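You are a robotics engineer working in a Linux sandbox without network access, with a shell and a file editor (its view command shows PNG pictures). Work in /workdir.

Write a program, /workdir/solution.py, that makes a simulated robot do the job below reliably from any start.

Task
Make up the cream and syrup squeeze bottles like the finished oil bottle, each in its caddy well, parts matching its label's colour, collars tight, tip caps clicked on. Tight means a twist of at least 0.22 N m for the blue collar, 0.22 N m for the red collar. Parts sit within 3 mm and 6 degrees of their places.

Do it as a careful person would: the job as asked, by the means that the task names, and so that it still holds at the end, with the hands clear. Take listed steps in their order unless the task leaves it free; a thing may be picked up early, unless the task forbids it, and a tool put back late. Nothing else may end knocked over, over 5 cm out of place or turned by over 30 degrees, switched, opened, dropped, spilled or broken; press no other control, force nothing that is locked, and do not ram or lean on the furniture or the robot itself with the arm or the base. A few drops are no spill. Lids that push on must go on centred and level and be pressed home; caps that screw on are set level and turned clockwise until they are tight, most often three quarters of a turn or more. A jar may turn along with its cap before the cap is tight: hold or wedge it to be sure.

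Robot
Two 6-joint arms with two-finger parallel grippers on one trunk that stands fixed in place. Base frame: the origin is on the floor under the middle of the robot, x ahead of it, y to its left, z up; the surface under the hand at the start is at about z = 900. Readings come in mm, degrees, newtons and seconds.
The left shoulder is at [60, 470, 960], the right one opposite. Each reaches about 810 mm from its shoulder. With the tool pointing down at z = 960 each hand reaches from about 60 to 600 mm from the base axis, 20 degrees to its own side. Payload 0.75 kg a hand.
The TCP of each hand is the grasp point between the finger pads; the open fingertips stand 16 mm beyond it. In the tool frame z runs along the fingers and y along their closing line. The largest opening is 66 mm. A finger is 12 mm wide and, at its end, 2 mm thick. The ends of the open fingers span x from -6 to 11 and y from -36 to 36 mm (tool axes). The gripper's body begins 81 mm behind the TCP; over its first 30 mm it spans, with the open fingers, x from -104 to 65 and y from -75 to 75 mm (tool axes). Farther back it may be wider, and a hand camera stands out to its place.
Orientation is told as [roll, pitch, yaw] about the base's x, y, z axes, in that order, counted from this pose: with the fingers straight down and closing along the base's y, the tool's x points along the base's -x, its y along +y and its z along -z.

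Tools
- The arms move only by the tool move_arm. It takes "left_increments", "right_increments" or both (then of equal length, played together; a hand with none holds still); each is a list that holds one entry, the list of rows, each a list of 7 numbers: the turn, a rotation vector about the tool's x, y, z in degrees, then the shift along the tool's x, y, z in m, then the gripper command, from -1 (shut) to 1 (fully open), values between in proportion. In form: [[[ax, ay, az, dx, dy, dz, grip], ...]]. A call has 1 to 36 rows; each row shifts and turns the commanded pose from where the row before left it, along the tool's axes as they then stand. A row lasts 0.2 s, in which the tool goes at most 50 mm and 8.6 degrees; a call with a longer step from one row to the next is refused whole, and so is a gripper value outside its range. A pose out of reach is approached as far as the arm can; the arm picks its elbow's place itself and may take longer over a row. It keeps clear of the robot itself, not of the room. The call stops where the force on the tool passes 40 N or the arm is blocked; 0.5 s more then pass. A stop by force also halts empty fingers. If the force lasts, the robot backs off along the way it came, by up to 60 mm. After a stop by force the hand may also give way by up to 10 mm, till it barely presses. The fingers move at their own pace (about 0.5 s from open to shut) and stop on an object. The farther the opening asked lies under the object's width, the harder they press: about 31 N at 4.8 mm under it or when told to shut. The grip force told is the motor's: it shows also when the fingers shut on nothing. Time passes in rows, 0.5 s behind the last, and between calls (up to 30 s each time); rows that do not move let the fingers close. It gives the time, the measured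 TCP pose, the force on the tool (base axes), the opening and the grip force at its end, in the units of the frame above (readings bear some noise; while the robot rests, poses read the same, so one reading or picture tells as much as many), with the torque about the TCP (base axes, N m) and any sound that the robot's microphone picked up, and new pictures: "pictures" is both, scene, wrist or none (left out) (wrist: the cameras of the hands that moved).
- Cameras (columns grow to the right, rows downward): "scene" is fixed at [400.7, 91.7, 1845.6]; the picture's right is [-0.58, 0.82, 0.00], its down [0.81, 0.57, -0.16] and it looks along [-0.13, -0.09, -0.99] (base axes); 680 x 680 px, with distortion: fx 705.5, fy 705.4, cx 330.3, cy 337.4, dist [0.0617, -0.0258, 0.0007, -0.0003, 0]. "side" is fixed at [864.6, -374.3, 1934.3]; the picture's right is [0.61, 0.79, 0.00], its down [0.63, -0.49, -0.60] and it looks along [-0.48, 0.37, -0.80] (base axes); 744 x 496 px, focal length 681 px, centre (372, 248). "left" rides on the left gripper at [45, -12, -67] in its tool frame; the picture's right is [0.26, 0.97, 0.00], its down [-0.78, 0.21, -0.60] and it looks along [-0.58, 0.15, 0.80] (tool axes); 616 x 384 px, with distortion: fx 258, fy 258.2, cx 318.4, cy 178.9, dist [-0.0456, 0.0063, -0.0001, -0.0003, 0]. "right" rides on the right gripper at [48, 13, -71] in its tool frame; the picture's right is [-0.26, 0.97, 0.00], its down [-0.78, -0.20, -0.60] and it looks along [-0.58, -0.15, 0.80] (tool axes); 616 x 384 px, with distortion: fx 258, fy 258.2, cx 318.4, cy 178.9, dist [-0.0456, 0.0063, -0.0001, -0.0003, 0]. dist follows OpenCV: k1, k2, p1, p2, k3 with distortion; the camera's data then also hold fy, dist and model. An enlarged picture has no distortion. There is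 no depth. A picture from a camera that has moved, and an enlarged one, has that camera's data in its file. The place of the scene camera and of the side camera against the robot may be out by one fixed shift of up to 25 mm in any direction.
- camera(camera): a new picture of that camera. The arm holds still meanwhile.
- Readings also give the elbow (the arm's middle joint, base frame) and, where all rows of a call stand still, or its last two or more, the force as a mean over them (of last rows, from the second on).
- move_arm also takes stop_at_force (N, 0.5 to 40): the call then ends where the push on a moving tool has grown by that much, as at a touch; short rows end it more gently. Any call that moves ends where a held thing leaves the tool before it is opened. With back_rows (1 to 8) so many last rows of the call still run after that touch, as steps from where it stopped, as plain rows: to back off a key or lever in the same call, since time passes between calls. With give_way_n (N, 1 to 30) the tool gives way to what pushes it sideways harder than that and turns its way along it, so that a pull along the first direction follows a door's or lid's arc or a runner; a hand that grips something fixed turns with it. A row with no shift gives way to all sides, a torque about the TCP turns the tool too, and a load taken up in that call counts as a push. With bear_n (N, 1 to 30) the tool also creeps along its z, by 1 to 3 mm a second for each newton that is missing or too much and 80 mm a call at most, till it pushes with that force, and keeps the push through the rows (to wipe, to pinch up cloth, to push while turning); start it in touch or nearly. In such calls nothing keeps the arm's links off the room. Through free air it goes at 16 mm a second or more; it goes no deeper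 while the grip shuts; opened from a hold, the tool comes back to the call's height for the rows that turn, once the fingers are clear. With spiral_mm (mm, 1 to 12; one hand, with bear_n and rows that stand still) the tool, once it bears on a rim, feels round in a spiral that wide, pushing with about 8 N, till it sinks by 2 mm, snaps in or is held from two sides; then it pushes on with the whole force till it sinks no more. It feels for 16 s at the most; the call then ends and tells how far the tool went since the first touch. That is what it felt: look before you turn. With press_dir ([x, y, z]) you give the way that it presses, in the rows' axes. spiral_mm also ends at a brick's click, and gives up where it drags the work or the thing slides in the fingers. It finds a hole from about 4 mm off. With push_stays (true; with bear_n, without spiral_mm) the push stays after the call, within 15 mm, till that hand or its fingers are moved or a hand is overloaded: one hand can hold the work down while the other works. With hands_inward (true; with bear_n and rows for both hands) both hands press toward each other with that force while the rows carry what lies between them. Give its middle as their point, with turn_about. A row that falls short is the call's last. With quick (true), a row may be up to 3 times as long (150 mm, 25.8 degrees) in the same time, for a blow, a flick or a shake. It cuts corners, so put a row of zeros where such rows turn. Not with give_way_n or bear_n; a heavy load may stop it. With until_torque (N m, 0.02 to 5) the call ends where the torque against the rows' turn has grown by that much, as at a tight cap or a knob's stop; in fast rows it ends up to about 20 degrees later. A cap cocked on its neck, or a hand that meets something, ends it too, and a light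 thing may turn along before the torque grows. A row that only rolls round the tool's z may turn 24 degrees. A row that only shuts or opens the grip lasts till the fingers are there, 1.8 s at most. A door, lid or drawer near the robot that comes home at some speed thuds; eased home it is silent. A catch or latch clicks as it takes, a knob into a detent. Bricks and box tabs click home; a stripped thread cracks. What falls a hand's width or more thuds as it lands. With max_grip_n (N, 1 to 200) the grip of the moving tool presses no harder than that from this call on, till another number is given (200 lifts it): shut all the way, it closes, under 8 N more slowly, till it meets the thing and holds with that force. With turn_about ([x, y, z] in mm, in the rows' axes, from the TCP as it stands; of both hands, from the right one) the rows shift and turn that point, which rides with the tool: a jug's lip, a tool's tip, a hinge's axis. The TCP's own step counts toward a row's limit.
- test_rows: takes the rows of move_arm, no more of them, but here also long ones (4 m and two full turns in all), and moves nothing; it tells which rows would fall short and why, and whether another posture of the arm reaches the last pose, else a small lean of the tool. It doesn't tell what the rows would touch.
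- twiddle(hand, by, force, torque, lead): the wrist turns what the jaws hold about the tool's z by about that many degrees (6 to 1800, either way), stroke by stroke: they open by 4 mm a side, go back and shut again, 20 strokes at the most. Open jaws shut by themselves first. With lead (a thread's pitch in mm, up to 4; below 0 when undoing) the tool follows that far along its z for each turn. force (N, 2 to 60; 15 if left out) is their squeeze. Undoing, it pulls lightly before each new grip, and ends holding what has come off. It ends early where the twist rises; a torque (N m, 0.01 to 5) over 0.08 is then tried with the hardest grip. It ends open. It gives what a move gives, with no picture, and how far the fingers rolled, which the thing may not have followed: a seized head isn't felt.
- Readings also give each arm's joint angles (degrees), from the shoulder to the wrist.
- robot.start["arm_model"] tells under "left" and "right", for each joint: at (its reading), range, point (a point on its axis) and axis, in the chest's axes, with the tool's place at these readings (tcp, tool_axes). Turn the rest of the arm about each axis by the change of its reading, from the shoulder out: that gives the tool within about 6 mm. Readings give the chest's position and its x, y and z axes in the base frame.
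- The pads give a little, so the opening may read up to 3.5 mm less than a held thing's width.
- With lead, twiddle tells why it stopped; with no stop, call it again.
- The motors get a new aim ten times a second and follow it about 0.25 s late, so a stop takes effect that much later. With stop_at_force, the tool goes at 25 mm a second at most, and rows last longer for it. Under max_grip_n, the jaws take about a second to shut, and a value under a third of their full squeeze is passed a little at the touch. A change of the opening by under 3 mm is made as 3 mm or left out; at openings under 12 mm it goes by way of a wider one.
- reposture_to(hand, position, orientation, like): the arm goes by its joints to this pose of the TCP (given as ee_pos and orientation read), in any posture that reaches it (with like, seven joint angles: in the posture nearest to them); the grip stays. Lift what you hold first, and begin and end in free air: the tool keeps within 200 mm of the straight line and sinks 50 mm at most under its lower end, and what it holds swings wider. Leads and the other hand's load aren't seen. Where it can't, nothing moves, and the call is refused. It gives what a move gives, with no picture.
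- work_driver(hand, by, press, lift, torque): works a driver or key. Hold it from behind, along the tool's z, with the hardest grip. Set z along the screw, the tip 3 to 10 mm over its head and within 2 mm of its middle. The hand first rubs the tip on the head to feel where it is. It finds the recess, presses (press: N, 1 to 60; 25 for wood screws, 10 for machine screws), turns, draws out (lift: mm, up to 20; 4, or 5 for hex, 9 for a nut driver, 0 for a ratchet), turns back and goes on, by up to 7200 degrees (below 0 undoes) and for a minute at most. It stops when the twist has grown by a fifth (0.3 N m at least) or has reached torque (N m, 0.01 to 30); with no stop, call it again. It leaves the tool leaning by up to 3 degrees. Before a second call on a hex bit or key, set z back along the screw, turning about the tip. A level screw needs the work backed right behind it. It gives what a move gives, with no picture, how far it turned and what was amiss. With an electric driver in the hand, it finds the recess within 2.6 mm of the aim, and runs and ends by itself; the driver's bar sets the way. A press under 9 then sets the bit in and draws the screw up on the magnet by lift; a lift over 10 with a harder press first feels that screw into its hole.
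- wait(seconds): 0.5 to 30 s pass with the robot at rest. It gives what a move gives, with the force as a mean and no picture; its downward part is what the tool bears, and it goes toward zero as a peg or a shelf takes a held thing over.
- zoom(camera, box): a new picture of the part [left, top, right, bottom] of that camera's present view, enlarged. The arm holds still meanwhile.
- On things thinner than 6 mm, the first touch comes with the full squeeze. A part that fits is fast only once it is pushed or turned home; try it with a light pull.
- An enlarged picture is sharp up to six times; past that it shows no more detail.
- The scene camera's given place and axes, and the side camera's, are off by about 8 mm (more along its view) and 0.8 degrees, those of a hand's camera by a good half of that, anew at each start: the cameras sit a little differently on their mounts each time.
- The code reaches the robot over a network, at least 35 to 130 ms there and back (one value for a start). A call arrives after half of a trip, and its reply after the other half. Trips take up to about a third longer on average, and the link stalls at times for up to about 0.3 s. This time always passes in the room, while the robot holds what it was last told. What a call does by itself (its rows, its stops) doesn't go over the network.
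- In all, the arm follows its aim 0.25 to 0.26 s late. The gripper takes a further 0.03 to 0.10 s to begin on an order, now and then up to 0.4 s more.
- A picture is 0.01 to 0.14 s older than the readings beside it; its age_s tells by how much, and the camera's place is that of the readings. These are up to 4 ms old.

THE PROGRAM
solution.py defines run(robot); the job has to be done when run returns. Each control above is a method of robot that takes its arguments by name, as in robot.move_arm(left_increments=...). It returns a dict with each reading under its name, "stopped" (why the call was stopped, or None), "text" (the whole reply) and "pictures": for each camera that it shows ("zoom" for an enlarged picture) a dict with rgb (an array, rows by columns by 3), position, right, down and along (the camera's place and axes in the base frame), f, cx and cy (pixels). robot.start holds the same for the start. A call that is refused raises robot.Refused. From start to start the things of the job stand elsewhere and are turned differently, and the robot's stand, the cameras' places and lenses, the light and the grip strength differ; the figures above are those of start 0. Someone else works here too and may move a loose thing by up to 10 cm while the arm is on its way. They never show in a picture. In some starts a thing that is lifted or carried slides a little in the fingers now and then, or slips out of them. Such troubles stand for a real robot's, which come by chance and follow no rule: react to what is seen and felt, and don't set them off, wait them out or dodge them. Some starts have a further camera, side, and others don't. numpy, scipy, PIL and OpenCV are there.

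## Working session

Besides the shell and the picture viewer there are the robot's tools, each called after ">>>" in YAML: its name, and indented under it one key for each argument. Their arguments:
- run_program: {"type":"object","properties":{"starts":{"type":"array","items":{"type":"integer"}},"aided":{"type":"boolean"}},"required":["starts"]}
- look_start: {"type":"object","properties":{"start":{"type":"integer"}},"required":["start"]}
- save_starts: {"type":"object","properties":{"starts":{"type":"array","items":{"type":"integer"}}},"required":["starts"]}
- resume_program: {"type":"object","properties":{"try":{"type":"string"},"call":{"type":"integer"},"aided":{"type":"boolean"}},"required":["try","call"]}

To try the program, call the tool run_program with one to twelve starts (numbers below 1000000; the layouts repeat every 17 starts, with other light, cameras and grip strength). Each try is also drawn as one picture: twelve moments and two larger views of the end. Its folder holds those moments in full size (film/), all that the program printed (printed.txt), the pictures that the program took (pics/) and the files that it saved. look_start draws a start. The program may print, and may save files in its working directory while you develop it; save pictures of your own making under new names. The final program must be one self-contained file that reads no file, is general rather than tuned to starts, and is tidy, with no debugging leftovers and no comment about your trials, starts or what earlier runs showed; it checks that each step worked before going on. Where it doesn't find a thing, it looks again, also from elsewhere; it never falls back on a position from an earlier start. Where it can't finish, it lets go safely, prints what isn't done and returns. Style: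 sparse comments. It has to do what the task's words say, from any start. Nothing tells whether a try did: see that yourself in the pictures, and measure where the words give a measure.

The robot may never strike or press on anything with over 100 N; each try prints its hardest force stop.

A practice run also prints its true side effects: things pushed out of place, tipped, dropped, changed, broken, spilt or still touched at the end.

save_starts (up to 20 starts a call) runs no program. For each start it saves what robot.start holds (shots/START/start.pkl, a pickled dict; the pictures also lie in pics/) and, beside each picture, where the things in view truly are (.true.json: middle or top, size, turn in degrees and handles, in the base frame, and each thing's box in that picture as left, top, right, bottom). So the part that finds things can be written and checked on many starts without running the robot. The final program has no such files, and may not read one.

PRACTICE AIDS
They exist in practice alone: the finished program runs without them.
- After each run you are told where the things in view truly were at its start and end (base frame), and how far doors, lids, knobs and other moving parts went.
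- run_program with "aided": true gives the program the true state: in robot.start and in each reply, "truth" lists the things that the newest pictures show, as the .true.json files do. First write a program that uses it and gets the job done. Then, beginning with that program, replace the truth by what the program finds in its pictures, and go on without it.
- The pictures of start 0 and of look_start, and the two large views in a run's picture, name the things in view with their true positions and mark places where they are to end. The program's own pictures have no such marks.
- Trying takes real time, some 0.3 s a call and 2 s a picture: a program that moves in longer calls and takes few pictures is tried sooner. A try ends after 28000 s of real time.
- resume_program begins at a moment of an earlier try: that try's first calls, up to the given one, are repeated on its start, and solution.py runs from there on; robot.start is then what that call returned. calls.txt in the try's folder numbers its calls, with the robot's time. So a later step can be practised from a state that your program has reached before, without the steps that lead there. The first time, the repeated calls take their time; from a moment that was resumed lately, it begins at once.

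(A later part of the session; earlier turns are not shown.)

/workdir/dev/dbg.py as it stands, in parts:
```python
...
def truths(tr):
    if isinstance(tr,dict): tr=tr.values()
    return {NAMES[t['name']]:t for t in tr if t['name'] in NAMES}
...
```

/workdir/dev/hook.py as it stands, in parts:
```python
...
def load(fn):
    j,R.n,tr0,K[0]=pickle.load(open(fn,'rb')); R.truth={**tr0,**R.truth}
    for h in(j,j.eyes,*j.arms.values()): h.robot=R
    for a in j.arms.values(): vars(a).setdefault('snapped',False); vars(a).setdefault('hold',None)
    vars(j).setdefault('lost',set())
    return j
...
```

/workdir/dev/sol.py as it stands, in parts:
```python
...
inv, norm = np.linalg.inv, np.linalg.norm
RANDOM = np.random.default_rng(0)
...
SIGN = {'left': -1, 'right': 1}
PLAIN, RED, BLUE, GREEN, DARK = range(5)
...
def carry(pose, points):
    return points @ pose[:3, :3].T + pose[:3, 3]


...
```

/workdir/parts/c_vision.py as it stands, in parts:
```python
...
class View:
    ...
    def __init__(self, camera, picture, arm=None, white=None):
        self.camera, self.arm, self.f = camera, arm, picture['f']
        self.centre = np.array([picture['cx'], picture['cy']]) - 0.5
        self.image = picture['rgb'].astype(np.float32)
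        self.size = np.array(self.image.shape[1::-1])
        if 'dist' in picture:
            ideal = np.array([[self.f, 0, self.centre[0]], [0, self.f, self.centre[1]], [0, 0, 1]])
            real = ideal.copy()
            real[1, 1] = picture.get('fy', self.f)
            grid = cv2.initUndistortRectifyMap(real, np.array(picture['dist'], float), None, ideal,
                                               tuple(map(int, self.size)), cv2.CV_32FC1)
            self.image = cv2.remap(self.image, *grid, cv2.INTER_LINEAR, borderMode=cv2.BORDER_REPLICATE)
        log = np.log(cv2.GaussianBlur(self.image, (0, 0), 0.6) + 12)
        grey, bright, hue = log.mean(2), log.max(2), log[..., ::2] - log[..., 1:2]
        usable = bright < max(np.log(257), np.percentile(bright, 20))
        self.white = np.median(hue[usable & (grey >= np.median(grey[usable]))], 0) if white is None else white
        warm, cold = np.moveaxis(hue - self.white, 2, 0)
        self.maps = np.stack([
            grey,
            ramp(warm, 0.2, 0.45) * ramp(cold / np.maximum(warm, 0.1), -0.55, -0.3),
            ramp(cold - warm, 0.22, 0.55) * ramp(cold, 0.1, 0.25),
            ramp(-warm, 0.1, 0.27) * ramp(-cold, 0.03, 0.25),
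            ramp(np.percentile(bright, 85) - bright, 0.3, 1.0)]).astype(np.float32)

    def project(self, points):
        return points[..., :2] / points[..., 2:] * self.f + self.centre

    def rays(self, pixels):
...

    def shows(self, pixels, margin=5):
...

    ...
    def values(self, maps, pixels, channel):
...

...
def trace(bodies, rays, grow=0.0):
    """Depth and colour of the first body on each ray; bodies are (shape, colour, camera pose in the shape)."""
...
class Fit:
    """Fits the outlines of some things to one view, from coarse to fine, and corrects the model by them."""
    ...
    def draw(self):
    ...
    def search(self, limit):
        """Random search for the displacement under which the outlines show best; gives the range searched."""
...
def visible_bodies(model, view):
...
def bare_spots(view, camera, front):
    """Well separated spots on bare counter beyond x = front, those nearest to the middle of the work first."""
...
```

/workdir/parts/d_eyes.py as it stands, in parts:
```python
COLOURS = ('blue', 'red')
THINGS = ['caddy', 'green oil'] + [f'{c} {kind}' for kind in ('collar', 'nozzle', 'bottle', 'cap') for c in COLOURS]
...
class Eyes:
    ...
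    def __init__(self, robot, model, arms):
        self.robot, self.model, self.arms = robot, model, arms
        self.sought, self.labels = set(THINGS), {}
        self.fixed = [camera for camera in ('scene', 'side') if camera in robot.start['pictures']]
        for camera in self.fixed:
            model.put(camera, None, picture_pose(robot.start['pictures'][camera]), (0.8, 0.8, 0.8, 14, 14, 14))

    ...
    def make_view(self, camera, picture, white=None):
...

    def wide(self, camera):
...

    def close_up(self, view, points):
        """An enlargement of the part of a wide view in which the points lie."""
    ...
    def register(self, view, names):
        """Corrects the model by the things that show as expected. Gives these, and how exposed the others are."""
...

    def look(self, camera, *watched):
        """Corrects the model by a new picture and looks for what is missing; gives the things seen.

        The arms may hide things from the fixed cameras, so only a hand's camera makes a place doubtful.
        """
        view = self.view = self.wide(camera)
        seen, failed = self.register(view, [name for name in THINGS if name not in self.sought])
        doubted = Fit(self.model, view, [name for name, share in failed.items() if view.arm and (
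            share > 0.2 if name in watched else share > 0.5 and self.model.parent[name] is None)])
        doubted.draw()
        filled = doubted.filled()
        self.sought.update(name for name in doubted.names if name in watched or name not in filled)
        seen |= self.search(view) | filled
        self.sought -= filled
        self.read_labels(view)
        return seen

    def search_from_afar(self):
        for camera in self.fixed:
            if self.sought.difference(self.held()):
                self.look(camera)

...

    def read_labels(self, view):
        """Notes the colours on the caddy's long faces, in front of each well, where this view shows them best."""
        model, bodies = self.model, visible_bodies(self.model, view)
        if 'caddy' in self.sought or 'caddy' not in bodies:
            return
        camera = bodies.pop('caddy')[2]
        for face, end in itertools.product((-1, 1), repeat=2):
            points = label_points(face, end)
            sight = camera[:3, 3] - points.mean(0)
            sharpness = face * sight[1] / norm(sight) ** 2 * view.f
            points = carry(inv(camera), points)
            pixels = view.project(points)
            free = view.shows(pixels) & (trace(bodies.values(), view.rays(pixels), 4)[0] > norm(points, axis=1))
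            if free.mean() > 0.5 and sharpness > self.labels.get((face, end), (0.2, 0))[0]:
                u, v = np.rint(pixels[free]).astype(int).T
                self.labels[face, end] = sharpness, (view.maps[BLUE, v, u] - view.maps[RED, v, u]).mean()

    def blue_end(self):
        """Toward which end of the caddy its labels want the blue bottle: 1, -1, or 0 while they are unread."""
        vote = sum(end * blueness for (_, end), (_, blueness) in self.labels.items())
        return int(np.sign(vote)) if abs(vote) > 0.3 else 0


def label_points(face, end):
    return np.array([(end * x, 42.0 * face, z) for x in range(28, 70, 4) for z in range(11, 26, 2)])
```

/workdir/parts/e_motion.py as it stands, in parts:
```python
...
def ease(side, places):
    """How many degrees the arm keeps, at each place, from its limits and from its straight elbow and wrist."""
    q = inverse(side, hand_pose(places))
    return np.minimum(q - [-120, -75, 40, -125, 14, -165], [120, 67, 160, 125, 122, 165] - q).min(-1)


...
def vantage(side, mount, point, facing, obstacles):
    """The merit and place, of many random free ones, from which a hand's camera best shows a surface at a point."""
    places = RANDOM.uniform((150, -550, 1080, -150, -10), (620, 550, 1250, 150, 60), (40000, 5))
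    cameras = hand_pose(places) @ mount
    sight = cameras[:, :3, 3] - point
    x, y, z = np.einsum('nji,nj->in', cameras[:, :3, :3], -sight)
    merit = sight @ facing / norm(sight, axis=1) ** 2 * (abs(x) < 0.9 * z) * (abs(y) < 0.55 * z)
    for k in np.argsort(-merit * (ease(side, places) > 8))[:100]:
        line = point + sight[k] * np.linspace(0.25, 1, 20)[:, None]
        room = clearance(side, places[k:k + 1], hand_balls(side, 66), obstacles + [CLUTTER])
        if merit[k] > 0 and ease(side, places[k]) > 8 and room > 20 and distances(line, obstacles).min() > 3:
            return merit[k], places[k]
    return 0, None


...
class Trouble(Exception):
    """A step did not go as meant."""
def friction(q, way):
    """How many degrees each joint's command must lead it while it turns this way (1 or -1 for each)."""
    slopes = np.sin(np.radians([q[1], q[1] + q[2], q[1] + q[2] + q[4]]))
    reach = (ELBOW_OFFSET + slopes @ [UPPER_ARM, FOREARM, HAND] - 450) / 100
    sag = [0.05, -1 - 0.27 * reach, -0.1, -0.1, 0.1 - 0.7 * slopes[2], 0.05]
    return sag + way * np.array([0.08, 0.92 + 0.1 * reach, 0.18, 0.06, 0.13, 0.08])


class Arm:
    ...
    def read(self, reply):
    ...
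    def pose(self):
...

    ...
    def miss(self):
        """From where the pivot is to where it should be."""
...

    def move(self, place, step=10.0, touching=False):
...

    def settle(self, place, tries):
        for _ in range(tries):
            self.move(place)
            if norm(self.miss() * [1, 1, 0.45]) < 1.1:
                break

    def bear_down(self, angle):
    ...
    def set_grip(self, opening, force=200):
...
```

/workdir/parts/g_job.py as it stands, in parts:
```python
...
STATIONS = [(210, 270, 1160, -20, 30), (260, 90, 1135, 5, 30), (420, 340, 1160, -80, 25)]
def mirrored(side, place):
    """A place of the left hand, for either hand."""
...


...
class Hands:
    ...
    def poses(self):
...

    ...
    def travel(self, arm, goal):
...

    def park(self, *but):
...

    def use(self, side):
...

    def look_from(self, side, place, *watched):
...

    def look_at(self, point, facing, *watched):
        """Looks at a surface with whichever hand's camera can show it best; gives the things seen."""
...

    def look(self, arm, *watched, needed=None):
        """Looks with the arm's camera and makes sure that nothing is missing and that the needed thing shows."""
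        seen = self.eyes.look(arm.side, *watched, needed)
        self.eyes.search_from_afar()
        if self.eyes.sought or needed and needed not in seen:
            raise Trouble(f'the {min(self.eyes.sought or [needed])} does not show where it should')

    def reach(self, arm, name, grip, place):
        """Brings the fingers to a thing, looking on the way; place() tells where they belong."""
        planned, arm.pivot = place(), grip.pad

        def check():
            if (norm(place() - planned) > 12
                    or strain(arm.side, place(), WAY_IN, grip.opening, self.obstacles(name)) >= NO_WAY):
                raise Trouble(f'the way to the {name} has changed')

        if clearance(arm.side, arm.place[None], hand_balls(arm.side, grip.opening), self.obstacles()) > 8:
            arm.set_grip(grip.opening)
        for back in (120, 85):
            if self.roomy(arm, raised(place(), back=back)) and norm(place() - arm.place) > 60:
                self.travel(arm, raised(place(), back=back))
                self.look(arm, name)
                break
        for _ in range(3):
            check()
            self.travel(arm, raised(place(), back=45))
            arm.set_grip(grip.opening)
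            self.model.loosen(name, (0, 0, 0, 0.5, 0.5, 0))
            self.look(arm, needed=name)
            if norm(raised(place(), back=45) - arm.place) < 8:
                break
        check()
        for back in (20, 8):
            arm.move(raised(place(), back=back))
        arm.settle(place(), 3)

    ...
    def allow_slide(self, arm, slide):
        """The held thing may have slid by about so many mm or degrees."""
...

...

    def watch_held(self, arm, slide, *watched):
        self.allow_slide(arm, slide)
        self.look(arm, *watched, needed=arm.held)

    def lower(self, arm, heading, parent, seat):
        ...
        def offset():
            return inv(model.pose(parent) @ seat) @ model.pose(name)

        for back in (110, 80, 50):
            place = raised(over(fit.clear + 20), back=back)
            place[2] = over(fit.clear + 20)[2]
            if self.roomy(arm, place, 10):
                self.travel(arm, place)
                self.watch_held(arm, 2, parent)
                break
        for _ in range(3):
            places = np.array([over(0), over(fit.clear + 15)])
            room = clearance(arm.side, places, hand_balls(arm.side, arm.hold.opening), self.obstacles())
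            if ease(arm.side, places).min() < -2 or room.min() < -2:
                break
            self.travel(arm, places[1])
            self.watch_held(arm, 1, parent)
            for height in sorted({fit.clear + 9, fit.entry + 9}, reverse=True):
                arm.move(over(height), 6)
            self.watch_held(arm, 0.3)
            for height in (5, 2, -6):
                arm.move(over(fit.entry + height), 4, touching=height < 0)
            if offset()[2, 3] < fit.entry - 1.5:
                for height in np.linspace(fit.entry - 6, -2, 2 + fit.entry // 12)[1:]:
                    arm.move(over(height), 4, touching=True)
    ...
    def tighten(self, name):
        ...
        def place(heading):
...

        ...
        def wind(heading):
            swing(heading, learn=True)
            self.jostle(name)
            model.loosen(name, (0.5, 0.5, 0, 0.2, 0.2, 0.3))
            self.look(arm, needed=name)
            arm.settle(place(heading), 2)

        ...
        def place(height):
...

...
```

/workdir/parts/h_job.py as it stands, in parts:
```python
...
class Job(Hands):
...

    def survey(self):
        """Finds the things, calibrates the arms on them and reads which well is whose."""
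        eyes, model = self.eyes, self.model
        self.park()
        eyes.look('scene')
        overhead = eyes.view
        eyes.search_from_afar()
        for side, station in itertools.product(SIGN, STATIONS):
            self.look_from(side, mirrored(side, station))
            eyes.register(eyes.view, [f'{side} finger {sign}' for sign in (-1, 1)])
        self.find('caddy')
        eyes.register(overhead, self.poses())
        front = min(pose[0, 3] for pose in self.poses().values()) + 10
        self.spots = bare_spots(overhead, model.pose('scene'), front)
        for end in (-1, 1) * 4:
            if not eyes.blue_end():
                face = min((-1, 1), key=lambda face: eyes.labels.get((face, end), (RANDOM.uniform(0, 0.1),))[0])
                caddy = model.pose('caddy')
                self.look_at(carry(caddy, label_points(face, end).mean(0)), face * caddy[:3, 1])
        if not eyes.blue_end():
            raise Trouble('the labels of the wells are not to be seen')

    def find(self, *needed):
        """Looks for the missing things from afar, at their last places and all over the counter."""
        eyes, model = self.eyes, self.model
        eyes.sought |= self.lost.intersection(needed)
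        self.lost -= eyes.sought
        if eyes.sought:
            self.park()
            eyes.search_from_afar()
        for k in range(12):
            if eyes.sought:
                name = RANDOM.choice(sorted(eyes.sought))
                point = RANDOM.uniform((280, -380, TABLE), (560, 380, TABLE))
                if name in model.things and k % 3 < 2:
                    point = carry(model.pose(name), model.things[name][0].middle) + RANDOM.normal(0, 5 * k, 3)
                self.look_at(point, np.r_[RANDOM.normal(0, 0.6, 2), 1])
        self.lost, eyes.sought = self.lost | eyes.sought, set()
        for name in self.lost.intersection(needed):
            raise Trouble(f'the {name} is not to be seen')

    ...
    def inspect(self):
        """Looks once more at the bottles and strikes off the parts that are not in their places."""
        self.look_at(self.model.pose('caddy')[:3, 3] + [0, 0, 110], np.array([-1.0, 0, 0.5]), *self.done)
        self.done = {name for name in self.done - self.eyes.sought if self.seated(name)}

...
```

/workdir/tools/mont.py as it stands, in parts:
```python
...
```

```bash
cd /workdir/dev; python3 - <<'EOF'
from dbg import *
L=pickle.load(open('/workdir/runs/018_start217/log.pkl','rb'))
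for k in range(36,43):
    c,kw,r=L[k]; print(k+1,c,r.get('time_s'),r.get('left_ee_pos'),r.get('left_grip_width'),r.get('left_gripper_force'),[len(v[0]) for kk,v in kw.items() if 'incr' in kk],truths(r['truth']).get('red bottle') if r.get('truth') else None)
print(L[39][2]['text']); print(np.array(L[39][1]['left_increments'][0][:6]))
EOF
cat /workdir/runs/018_start217/printed.txt | head; ls /workdir/runs/018_start217 | head -40 | tr '\n' ' '
```

```text
37 move_arm 110.5 [307.8, -177.6, 991.8] 46.7 18.6 [1] {'name': 'syrup squeeze bottle', 'centre': [306.0, -184.0, 962.0], 'size': [47.0, 47.0, 124.0], 'yaw': 5.0, 'tilt': 0, 'foot_top_z': [900.0, 1024.0]}
38 move_arm 112.6 [306.1, -177.4, 1008.6] 46.7 18.6 [7] {'name': 'syrup squeeze bottle', 'centre': [305.0, -184.0, 979.0], 'size': [47.0, 47.0, 124.0], 'yaw': 5.0, 'tilt': 1, 'foot_top_z': [916.0, 1041.0]}
39 camera None None None None [] {'name': 'syrup squeeze bottle', 'centre': [305.0, -184.0, 979.0], 'size': [47.0, 47.0, 124.0], 'yaw': 5.0, 'tilt': 1, 'foot_top_z': [917.0, 1041.0]}
40 move_arm 116.0 [300.6, -161.8, 1057.7] 6.5 0.1 [36] {'name': 'syrup squeeze bottle', 'centre': [305.0, -184.0, 962.0], 'size': [47.0, 47.0, 124.0], 'yaw': 6.0, 'tilt': 0, 'foot_top_z': [900.0, 1024.0]}
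41 move_arm 116.8 [300.3, -161.1, 1057.5] 0.0 3.1 [1] {'name': 'syrup squeeze bottle', 'centre': [305.0, -184.0, 962.0], 'size': [47.0, 47.0, 124.0], 'yaw': 6.0, 'tilt': 0, 'foot_top_z': [900.0, 1024.0]}
42 move_arm 117.8 [300.4, -161.2, 1057.7] 16.0 0.1 [1] {'name': 'syrup squeeze bottle', 'centre': [305.0, -184.0, 962.0], 'size': [47.0, 47.0, 124.0], 'yaw': 6.0, 'tilt': 0, 'foot_top_z': [900.0, 1024.0]}
43 move_arm 126.1 [240.5, 268.0, 1139.5] 16.0 0.1 [36] {'name': 'syrup squeeze bottle', 'centre': [305.0, -184.0, 962.0], 'size': [47.0, 47.0, 124.0], 'yaw': 6.0, 'tilt': 0, 'foot_top_z': [900.0, 1024.0]}
time_s: 116.0
left_ee_pos: [300.6, -161.8, 1057.7]
left_orientation: [-4.7, -52.9, -76.8]
left_ft_force: [1.9, -5.2, 1.9]
left_wrist_torque: [0.28, 0.03, -0.09]
left_grip_width: 6.5
left_gripper_force: 0.1
left_joint angles: [65.0, 35.4, 0.0, 53.0, 21.1, 41.9, -23.4]
left_elbow: [154.1, 267.9, 1169.8]
right_ee_pos: [226.3, -452.0, 1160.3]
right_orientation: [0.6, -7.7, 1.2]
right_ft_force: [0.4, 0.6, 0.1]
right_wrist_torque: [-0.02, -0.03, -0.03]
right_grip_width: 66.0
right_gripper_force: 0.0
right_joint angles: [6.2, -37.0, 0.0, 102.9, -0.1, 106.5, 5.0]
right_elbow: [-72.0, -483.8, 1235.0]
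left joints allow a turn about the tool's z of: [150.0, -190.0]
chest position: [0.1, -0.2, 959.8]
chest axes: [[1.0, 0.0, 0.0], [0.0, 1.0, 0.0], [0.0, 0.0, 1.0]]
stopped in row 4 (left hand): the held thing left the tool; the commanded pose is now the measured one
[[-0.43 -2.39  0.56 -0.03 -0.   -0.03 -1.  ]
 [-0.32  0.19 -0.38  0.   -0.   -0.   -1.  ]
 [-0.39  0.09 -0.38  0.   -0.   -0.   -1.  ]
 [-0.41 -0.13 -0.32  0.   -0.   -0.01 -1.  ]
 [-0.44  0.04 -0.4   0.   -0.   -0.01 -1.  ]
 [-0.45  0.04 -0.41  0.   -0.   -0.01 -1.  ]]
Trouble: stopped in row 4 (left hand): the held thing left the tool; the commanded pose is now the measured one.
Both bottles are made up.
[514 877s] end real 1368s cpu 158s pics 119
calls.txt ck_0.pkl ck_104.pkl ck_131.pkl ck_158.pkl ck_264.pkl ck_27.pkl ck_291.pkl ck_308.pkl ck_335.pkl ck_362.pkl ck_46.pkl ck_469.pkl ck_496.pkl ck_511.pkl ck_75.pkl dbg film film.png log.pkl log.txt pics printed.txt solution.py 
```

```bash
cd /workdir; python3 - <<'EOF'
def sub(p,a,b,n=1):
    p='parts/'+p; s=open(p).read(); assert s.count(a)==n,(p,a,s.count(a)); open(p,'w').write(s.replace(a,b))
# friction, limits, settle
sub('e_motion.py',"-1 - 0.27 * reach","-1 - 0.32 * reach")
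sub('e_motion.py',"0.92 + 0.1 * reach","0.92 + 0.15 * reach")
sub('e_motion.py',"[120, 67, 160, 125, 122, 165]","[120, 66, 160, 125, 117, 165]")
sub('e_motion.py','''    def settle(self, place, tries):
        for _ in range(tries):
            self.move(place)
            if norm(self.miss() * [1, 1, 0.45]) < 1.1:
                break
''','''    def settle(self, place):
        for tolerance in np.arange(1.3, 4, 0.4):
            self.move(place)
            if norm(self.miss() * [1, 1, 0.5]) < tolerance:
                return
        raise Trouble('the hand does not come to its place')
''')
sub('g_job.py',"arm.settle(place(), 3)","arm.settle(place())")
sub('g_job.py',"arm.settle(place(heading), 2)","arm.settle(place(heading))")
sub('e_motion.py',"RANDOM.uniform((150, -550, 1080, -150, -10), (620, 550, 1250, 150, 60), (40000, 5))","RANDOM.uniform((150, -550, 1080, -180, -45), (620, 550, 1250, 180, 60), (60000, 5))")
# eyes
sub('c_vision.py',"self.camera, self.arm, self.f = camera, arm, picture['f']","self.camera, self.picture, self.arm, self.f = camera, picture, arm, picture['f']")
s=open('parts/d_eyes.py').read()
a=s.index("    def look(self, camera, *watched):"); b=s.index("    def search_from_afar")
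s=s[:a]+'''    def find_fingers(self, side, pictures):
        """Fits the fingers in the brightest of the pictures, pixel by pixel, where nothing dark lies behind them."""
        view = self.make_view(side, dict(pictures[-1], rgb=np.max([picture['rgb'] for picture in pictures], 0)))
        return len(self.register(view, [f'{side} finger {sign}' for sign in (-1, 1)])[0]) == 2

    def bearers(self, name):
        parent = self.model.parent[name]
        return {parent} | self.bearers(parent) if parent in THINGS else set()

    def look(self, camera, *watched):
        """Corrects the model by a new picture and looks for what is missing; gives the things seen.

        The arms may hide things from the fixed cameras, so only a hand's camera makes a place doubtful.
        A part that shows vouches for those that bear it.
        """
        view = self.view = self.wide(camera)
        seen, failed = self.register(view, [name for name in THINGS if name not in self.sought])
        seen = seen.union(*map(self.bearers, seen))
        doubted = Fit(self.model, view, [name for name, share in failed.items() if view.arm and name not in seen and (
            share > 0.2 if name in watched else share > 0.5 and self.model.parent[name] is None)])
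        doubted.draw()
        filled = doubted.filled()
        self.sought.update(name for name in doubted.names if name in watched or name not in filled)
        seen |= self.search(view) | filled
        self.sought -= filled
        if not self.blue_end and 'caddy' in seen:
            self.read_labels(view)
        return seen

'''+s[b:]
a=s.index("    def read_labels"); b=s.index("def label_points")
s=s[:a]+'''    def read_labels(self, view):
        """Notes the colours on the caddy's long faces, in front of each well, where this view shows them best."""
        bodies = visible_bodies(self.model, view)
        bodies.pop('caddy', None)
        camera, caddy = self.model.pose(view.camera), self.model.pose('caddy')
        for face, end in itertools.product((-1, 1), repeat=2):
            points = carry(caddy, label_points(face, end))
            sight = camera[:3, 3] - points.mean(0)
            sharpness = face * sight @ caddy[:3, 1] / norm(sight) ** 2 * view.f
            local = carry(inv(camera), points)
            pixels = view.project(local)
            free = view.shows(pixels) & (trace(bodies.values(), view.rays(pixels), 4)[0] > norm(local, axis=1))
            if free.mean() > 0.5 and sharpness > 1.2 * self.labels.get((face, end), (0.06, 0))[0]:
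                close = view if sharpness > 0.25 else self.close_up(view, points)
                blue, red = (close.values(close.maps, close.project(local[free]), colour) for colour in (BLUE, RED))
                self.labels[face, end] = sharpness, np.mean(blue - red)

    def vote(self):
        """How plainly the labels want the blue bottle toward the caddy's +x end; below 0 for the other end."""
        return sum(end * blueness for (_, end), (_, blueness) in self.labels.items())


'''+s[b:]
s=s.replace("self.sought, self.labels = set(THINGS), {}","self.sought, self.labels, self.blue_end = set(THINGS), {}, 0")
open('parts/d_eyes.py','w').write(s)
# hands
sub('g_job.py','''    def look(self, arm, *watched, needed=None):
        """Looks with the arm's camera and makes sure that nothing is missing and that the needed thing shows."""
        seen = self.eyes.look(arm.side, *watched, needed)
        self.eyes.search_from_afar()
        if self.eyes.sought or needed and needed not in seen:
            raise Trouble(f'the {min(self.eyes.sought or [needed])} does not show where it should')
''','''    def look(self, arm, *needed):
        """Looks with the arm's camera and makes sure that nothing is missing and that the needed things show."""
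        unseen = set(needed) - self.eyes.look(arm.side, *needed)
        self.eyes.search_from_afar()
        for name in unseen | self.eyes.sought:
            raise Trouble(f'the {name} does not show where it should')
''')
sub('g_job.py',"self.look(arm, name)","self.look(arm)")
sub('g_job.py',"self.look(arm, needed=name)","self.look(arm, name)",6)
sub('g_job.py','''    def watch_held(self, arm, slide, *watched):
        self.allow_slide(arm, slide)
        self.look(arm, *watched, needed=arm.held)''','''    def watch_held(self, arm, slide, *needed):
        self.allow_slide(arm, slide)
        self.look(arm, arm.held, *needed)''')
sub('g_job.py',"self.watch_held(arm, 2, parent)","self.watch_held(arm, 2)")
sub('g_job.py',"self.watch_held(arm, 1, parent)","self.watch_held(arm, 1, 'caddy')")
# job
s=open('parts/h_job.py').read()
a=s.index("    def survey"); b=s.index("    def find(")
s=s[:a]+'''    def calibrate(self, side):
        """Finds an arm's errors, whatever was believed of them, from how the things and its fingers show."""
        self.model.doubt(side)
        self.travel(self.use(side), mirrored(side, STATIONS[0]))
        self.arms[side].set_grip(66)
        pictures = []
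        for station in STATIONS:
            self.look_from(side, mirrored(side, station))
            pictures.append(self.eyes.view.picture)
        if not self.eyes.find_fingers(side, pictures):
            raise Trouble(f'the {side} fingers do not show where they should')

    def survey(self):
        """Finds the things, calibrates the arms on them and reads which well is whose."""
        eyes, model = self.eyes, self.model
        self.park()
        eyes.look('scene')
        overhead = eyes.view
        for camera in eyes.fixed:
            eyes.look(camera)
        for side in SIGN:
            self.calibrate(side)
        self.find('caddy')
        eyes.register(overhead, self.poses())
        front = min(pose[0, 3] for pose in self.poses().values()) + 10
        self.spots = bare_spots(overhead, model.pose('scene'), front)
        for k, end in enumerate((-1, 1) * 4):
            if abs(eyes.vote()) < (0.8 if k < 2 else 0.3):
                face = min((-1, 1), key=lambda face: eyes.labels.get((face, end), (RANDOM.uniform(0, 0.05),))[0])
                caddy = model.pose('caddy')
                self.look_at(carry(caddy, label_points(face, end).mean(0)), face * caddy[:3, 1])
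        if abs(eyes.vote()) < 0.3:
            raise Trouble('the labels of the wells are not to be seen')
        eyes.blue_end = int(np.sign(eyes.vote()))

'''+s[b:]
s=s.replace("eyes.blue_end()","eyes.blue_end")
s=s.replace("np.array([-1.0, 0, 0.5]), *self.done)","np.array([-1.0, 0, 0.5]),\n                     *self.done.intersection(colour + ' cap' for colour in COLOURS))")
open('parts/h_job.py','w').write(s)
EOF
cd dev; python3 - <<'EOF'
from dbg import *
import glob
for f in sorted(glob.glob('/workdir/runs/018*/ck_*.pkl')):
    if int(f.split('_')[-1][:-4]) in range(1,49):
        j=pickle.load(open(f,'rb'))[0]; print(f[18:],{k:(round(float(a),2),round(float(b),2)) for k,(a,b) in j.eyes.labels.items()})
EOF
```

```text
start206/ck_28.pkl {(-1, -1): (0.25, 0.28), (-1, 1): (0.23, -0.79), (1, -1): (0.5, 0.0), (1, 1): (0.45, 0.0)}
start207/ck_27.pkl {(1, -1): (0.48, -0.9), (1, 1): (0.5, 0.86)}
start208/ck_48.pkl {(1, -1): (0.5, 0.0), (1, 1): (0.51, 0.0)}
start209/ck_28.pkl {(-1, -1): (0.36, 0.6), (-1, 1): (0.36, -0.77), (1, -1): (0.37, 0.0), (1, 1): (0.33, 0.0)}
start210/ck_27.pkl {(1, -1): (0.45, 0.0), (1, 1): (0.4, 0.0), (-1, -1): (0.32, 0.9), (-1, 1): (0.39, -0.93)}
start211/ck_28.pkl {(1, -1): (0.33, 0.0), (1, 1): (0.28, 0.0), (-1, -1): (0.33, 0.78), (-1, 1): (0.43, -0.94)}
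start212/ck_27.pkl {(-1, -1): (0.33, 0.0), (-1, 1): (0.37, 0.0), (1, -1): (0.49, -0.89), (1, 1): (0.25, 0.89)}
start213/ck_28.pkl {(1, -1): (0.5, -0.89), (1, 1): (0.5, 0.79)}
start216/ck_28.pkl {(-1, 1): (0.45, -0.68), (-1, -1): (0.4, 0.93), (1, -1): (0.44, 0.0), (1, 1): (0.36, 0.0)}
start217/ck_27.pkl {(-1, -1): (0.42, 0.0), (1, -1): (0.37, -0.97), (1, 1): (0.39, 0.82)}
start217/ck_46.pkl {(-1, -1): (0.42, 0.0), (1, -1): (0.37, -0.97), (1, 1): (0.39, 0.82)}
start218/ck_26.pkl {(1, -1): (0.45, -0.88), (1, 1): (0.41, 0.78)}
start220/ck_29.pkl {(1, 1): (0.47, 0.84), (1, -1): (0.5, -0.86)}
```

```bash
cd /workdir && ls && ls parts dev tools && wc -l parts/* && cat build.sh tools/res.sh tools/sum.sh && cat dev/hook.py
```

```text
bak
build.sh
dev
parts
pics
runs
shots
solution.py
start0
tools
view
dev:
G.json
G0.json
__pycache__
arm.pkl
base.py
cal0.pkl
cal1.pkl
cal10.pkl
cal11.pkl
cal12.pkl
cal13.pkl
cal14.pkl
cal15.pkl
cal16.pkl
cal2.pkl
cal3.pkl
cal4.pkl
cal5.pkl
cal6.pkl
cal7.pkl
cal8.pkl
cal9.pkl
coll.py
data.py
dbg.py
fake.py
fingers.pkl
g1.py
g2.py
g3.py
g4.py
g5.py
g6.py
g7.py
g8.py
geo.py
hook.py
k1.py
k2.py
k3.py
k4.py
k5.py
lab.py
lag.npy
log12.pkl
looks.py
m1.py
m2.pkl
m2.py
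m3.py
replay.py
res.pkl
sol.py
st.pkl
st0.pkl
stair.pkl
t1.py
t10.py
t11.py
t12.py
t13.py
t14.py
t15.out
t15.py
t16.py
t2.py
t3.py
t4.py
t5.py
t6.py
t7.py
t8.py
t9.py
v1.py
v2.py
v3.pkl
v3.py
v4.py
v5.py
v6.py
v7.py
v7_0.pkl
v7_1.pkl
v8.py

parts:
a_geometry.py
b_model.py
c_vision.py
d_eyes.py
e_motion.py
f_plan.py
g_job.py
h_job.py

tools:
__pycache__
boxpnp.py
lay.py
mont.py
plot.py
res.sh
sum.sh
  161 parts/a_geometry.py
  137 parts/b_model.py
  365 parts/c_vision.py
  165 parts/d_eyes.py
  276 parts/e_motion.py
  147 parts/f_plan.py
  288 parts/g_job.py
  181 parts/h_job.py
 1720 total
#!/bin/sh
cd /workdir && cat parts/[a-z]_*.py > dev/sol.py
#!/bin/sh
# res.sh [checkpoint file]: point solution.py at the dev build
if [ -n "$1" ]; then echo "import sys; sys.path.insert(0,'/workdir/dev')
import hook
run=hook.resume('/workdir/runs/$1')" > /workdir/solution.py
else echo "import sys; sys.path.insert(0,'/workdir/dev')
import hook
run=hook.wrap_run()" > /workdir/solution.py; fi
/workdir/build.sh
#!/bin/sh
# sum.sh NNN: the notable lines of each try of a batch
for d in /workdir/runs/$1*; do echo "--- $(basename $d)"; grep -E '!!|TROUBLE|CRASH|retrace|end real' $d/log.txt | sed "s/left joints allow[^]]*\]//; s/right joints allow[^]]*\]//" | grep -v 'heard: snap' | cut -c1-${2:-200}; echo "snaps $(grep -c 'heard: snap' $d/log.txt) plans $(grep '== transfer' $d/log.txt | sed -E "s/.*transfer (.)[a-z]* (..)[a-z]* .*'cost': ([0-9]*).*'side': '(.).*'tilt': ([0-9]*).*'spot': (.).*/\1\2:\4\5c\3\6/; s/N$//" | tr '\n' ' ')"; done
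"""dev logging around the real program"""
from dbg import *
import traceback,re
V=dict(moves=True)
class Rec:
    def __init__(s,robot): s.r=robot; s.start=robot.start; s.Refused=robot.Refused; s.n=0; s.truth={}; s.log=[]; s.t=0; s.pics=0; s.note(robot.start)
    def note(s,r):
        if r.get('truth'): s.truth.update(truths(r['truth']))
        s.t=r.get('time_s',s.t); s.pics+=len(r.get('pictures',{}))
    def __getattr__(s,k):
        if k.startswith('__'): raise AttributeError(k)
        f=getattr(s.r,k)
        def g(**kw):
            r=f(**kw); s.n+=1; s.note(r); s.log.append((k,kw,{a:b for a,b in r.items() if a!='pictures'}))
            t=r.get('text','')
            if r.get('stopped') or 'heard' in t: say('!! stopped=%s'%r.get('stopped'),'|',' '.join(l for l in t.split('\n') if not l.startswith(('left_','right_','chest','time_s')))[:400])
            return r
        return g
R=None; LOGF=None; K=[0]; LAST=[None]
def say(*a,loud=False):
    line='[%d %.0fs] '%(R.n,R.t)+' '.join(map(str,a)); LOGF.write(line+'\n'); LOGF.flush()
    if loud: print(line)
def short(n): w=n.split(); return w[0][0]+w[-1][:3]
def patch(cls,name):
    def deco(f):
        old=getattr(cls,name); setattr(cls,name,lambda *a,**k:f(old,*a,**k))
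    return deco
@patch(Fit,'run')
def _(old,f):
    q=old(f); f.q=q; LAST[0]=f; return q
@patch(Eyes,'register')
def _(old,e,view,names):
    m=e.model
    if view.arm: m.set_arm(view.camera,*view.arm)
    rel=lambda:{n:(inv(m.pose(view.camera))@m.pose(n))[:3,3] for n in THINGS if n in m.things}
    b=rel(); seen,absent=old(e,view,names); a=rel(); f=LAST[0]; K[0]+=1
    say('  pic%d %s'%(K[0],view.camera),' '.join('%s:%.2f/%.1f'%(short(n),q,norm(a[n]-b[n]) if n in a else 0) for n,q in f.q.items()),'S%.0f'%getattr(f,'surprise',0),'FAILED %s'%{n:round(float(v),2) for n,v in absent.items()} if absent else '')
    cv2.imwrite('dbg/%03d.jpg'%K[0],paint(f,text='%d'%K[0])); return seen,absent
@patch(Eyes,'confirm')
def _(old,e,view,name,pose,*a,**k):
    ok=old(e,view,name,pose,*a,**k); K[0]+=1; f=LAST[0]; say('  pic%d confirm'%K[0],view.camera,name,pose[:3,3],ok,'%.2f'%f.q.get(name,0)); cv2.imwrite('dbg/%03d.jpg'%K[0],paint(f,text='%d'%K[0])); return ok
@patch(Arm,'follow')
def _(old,a,places,*b,**k):
    old(a,places,*b,**k)
    say('    %s %d'%(a.side[0],len(places)),a.place.round(1),'miss',a.miss(),'turn %.1f'%norm(turn_between(hand_pose(a.place),a.pose())),'F',a.force,'Tz %.2f'%a.torque[2],'w%.1f'%a.opening,''.join('+' if w>0 else '-' for w in a.way),'T' if (b and b[0]) or k.get('touching') else '')
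def tr(n):
    t=R.truth.get(n); return '' if not t else 'true %s z%s yaw %.0f tilt %.0f'%(t['centre'][:2],t['foot_top_z'][0],t['yaw'],t['tilt'])
def state(j,n):
    m=j.model; T=m.pose(n); L=m.local(n); say('   ',n,'in',m.parent[n],'local',L[:3,3],'lean %.1f'%lean(L),'| at',T[:3,3],'lean %.1f'%lean(T),'|',tr(n))
@patch(Hands,'look')
def _(old,j,arm,*watched,needed=None):
    try: return old(j,arm,*watched,needed=needed)
    finally:
        for n in (needed,*watched):
            if n: state(j,n)
@patch(Arm,'bear_down')
def _(old,a,angle):
    old(a,angle); say('    bear %.1f'%angle,'miss',a.miss(),'F',a.force,a.snapped)
@patch(Eyes,'retrace')
def _(old,e,view,name):
    ok=old(e,view,name); K[0]+=1; f=LAST[0]; say('  pic%d retrace'%K[0],view.camera,name,ok,'%.2f'%f.q.get(name,0)); cv2.imwrite('dbg/%03d.jpg'%K[0],paint(f,text='%d'%K[0])); return ok
def save(j,tag):
    rb=j.eyes.robot; holders=[j,j.eyes,*j.arms.values()]
    for h in holders: h.robot=None
    pickle.dump((j,R.n,R.truth,K[0]),open('ck_%d.pkl'%R.n,'wb'))
    for h in holders: h.robot=rb
    say('== %s (checkpoint %d)'%(tag,R.n),'real %.0fs cpu %.0fs pics %d'%(time.time()-T0,time.process_time(),R.pics))
for nm in('transfer','tighten','click','survey','prepare','inspect'):
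    def mk(nm):
        @patch(Job,nm)
        def _(old,j,*a,**k):
            save(j,nm+' '+' '.join(x if isinstance(x,str) else str({p:(round(float(v),1) if isinstance(v,float) else v.height if p=='grip' else v[:2,3] if isinstance(v,np.ndarray) else v) for p,v in vars(x).items()}) if hasattr(x,'cost') else '' for x in a)); return old(j,*a,**k)
    mk(nm)
@patch(Trouble,'__init__')
def _(old,t,*a): old(t,*a); say('TROUBLE',*a)
def load(fn):
    j,R.n,tr0,K[0]=pickle.load(open(fn,'rb')); R.truth={**tr0,**R.truth}
    for h in(j,j.eyes,*j.arms.values()): h.robot=R
    for a in j.arms.values(): vars(a).setdefault('snapped',False); vars(a).setdefault('hold',None)
    vars(j).setdefault('lost',set())
    return j
def wrap_run(main=None):
    def run(robot):
        global R,LOGF,T0
        R=Rec(robot); LOGF=open('log.txt','w'); T0=time.time(); os.makedirs('dbg',exist_ok=True)
        try: (main or sol.run)(R)
        except Exception as e: say('CRASH',repr(e),[(f.name,f.lineno) for f in traceback.extract_tb(e.__traceback__) if not f.filename.endswith('hook.py') or f is traceback.extract_tb(e.__traceback__)[-1]],loud=True)
        finally: say('end real %.0fs cpu %.0fs pics %d'%(time.time()-T0,time.process_time(),R.pics),loud=True); pickle.dump(R.log,open('log.pkl','wb'))
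    return run

def resume(fn):
    def main(r):
        j=load(fn)
        if not j.order: j.prepare()
        j.assemble(); j.attempt(j.inspect,tries=2); j.attempt(j.park); print('done',sorted(j.done))
    return wrap_run(main)
```

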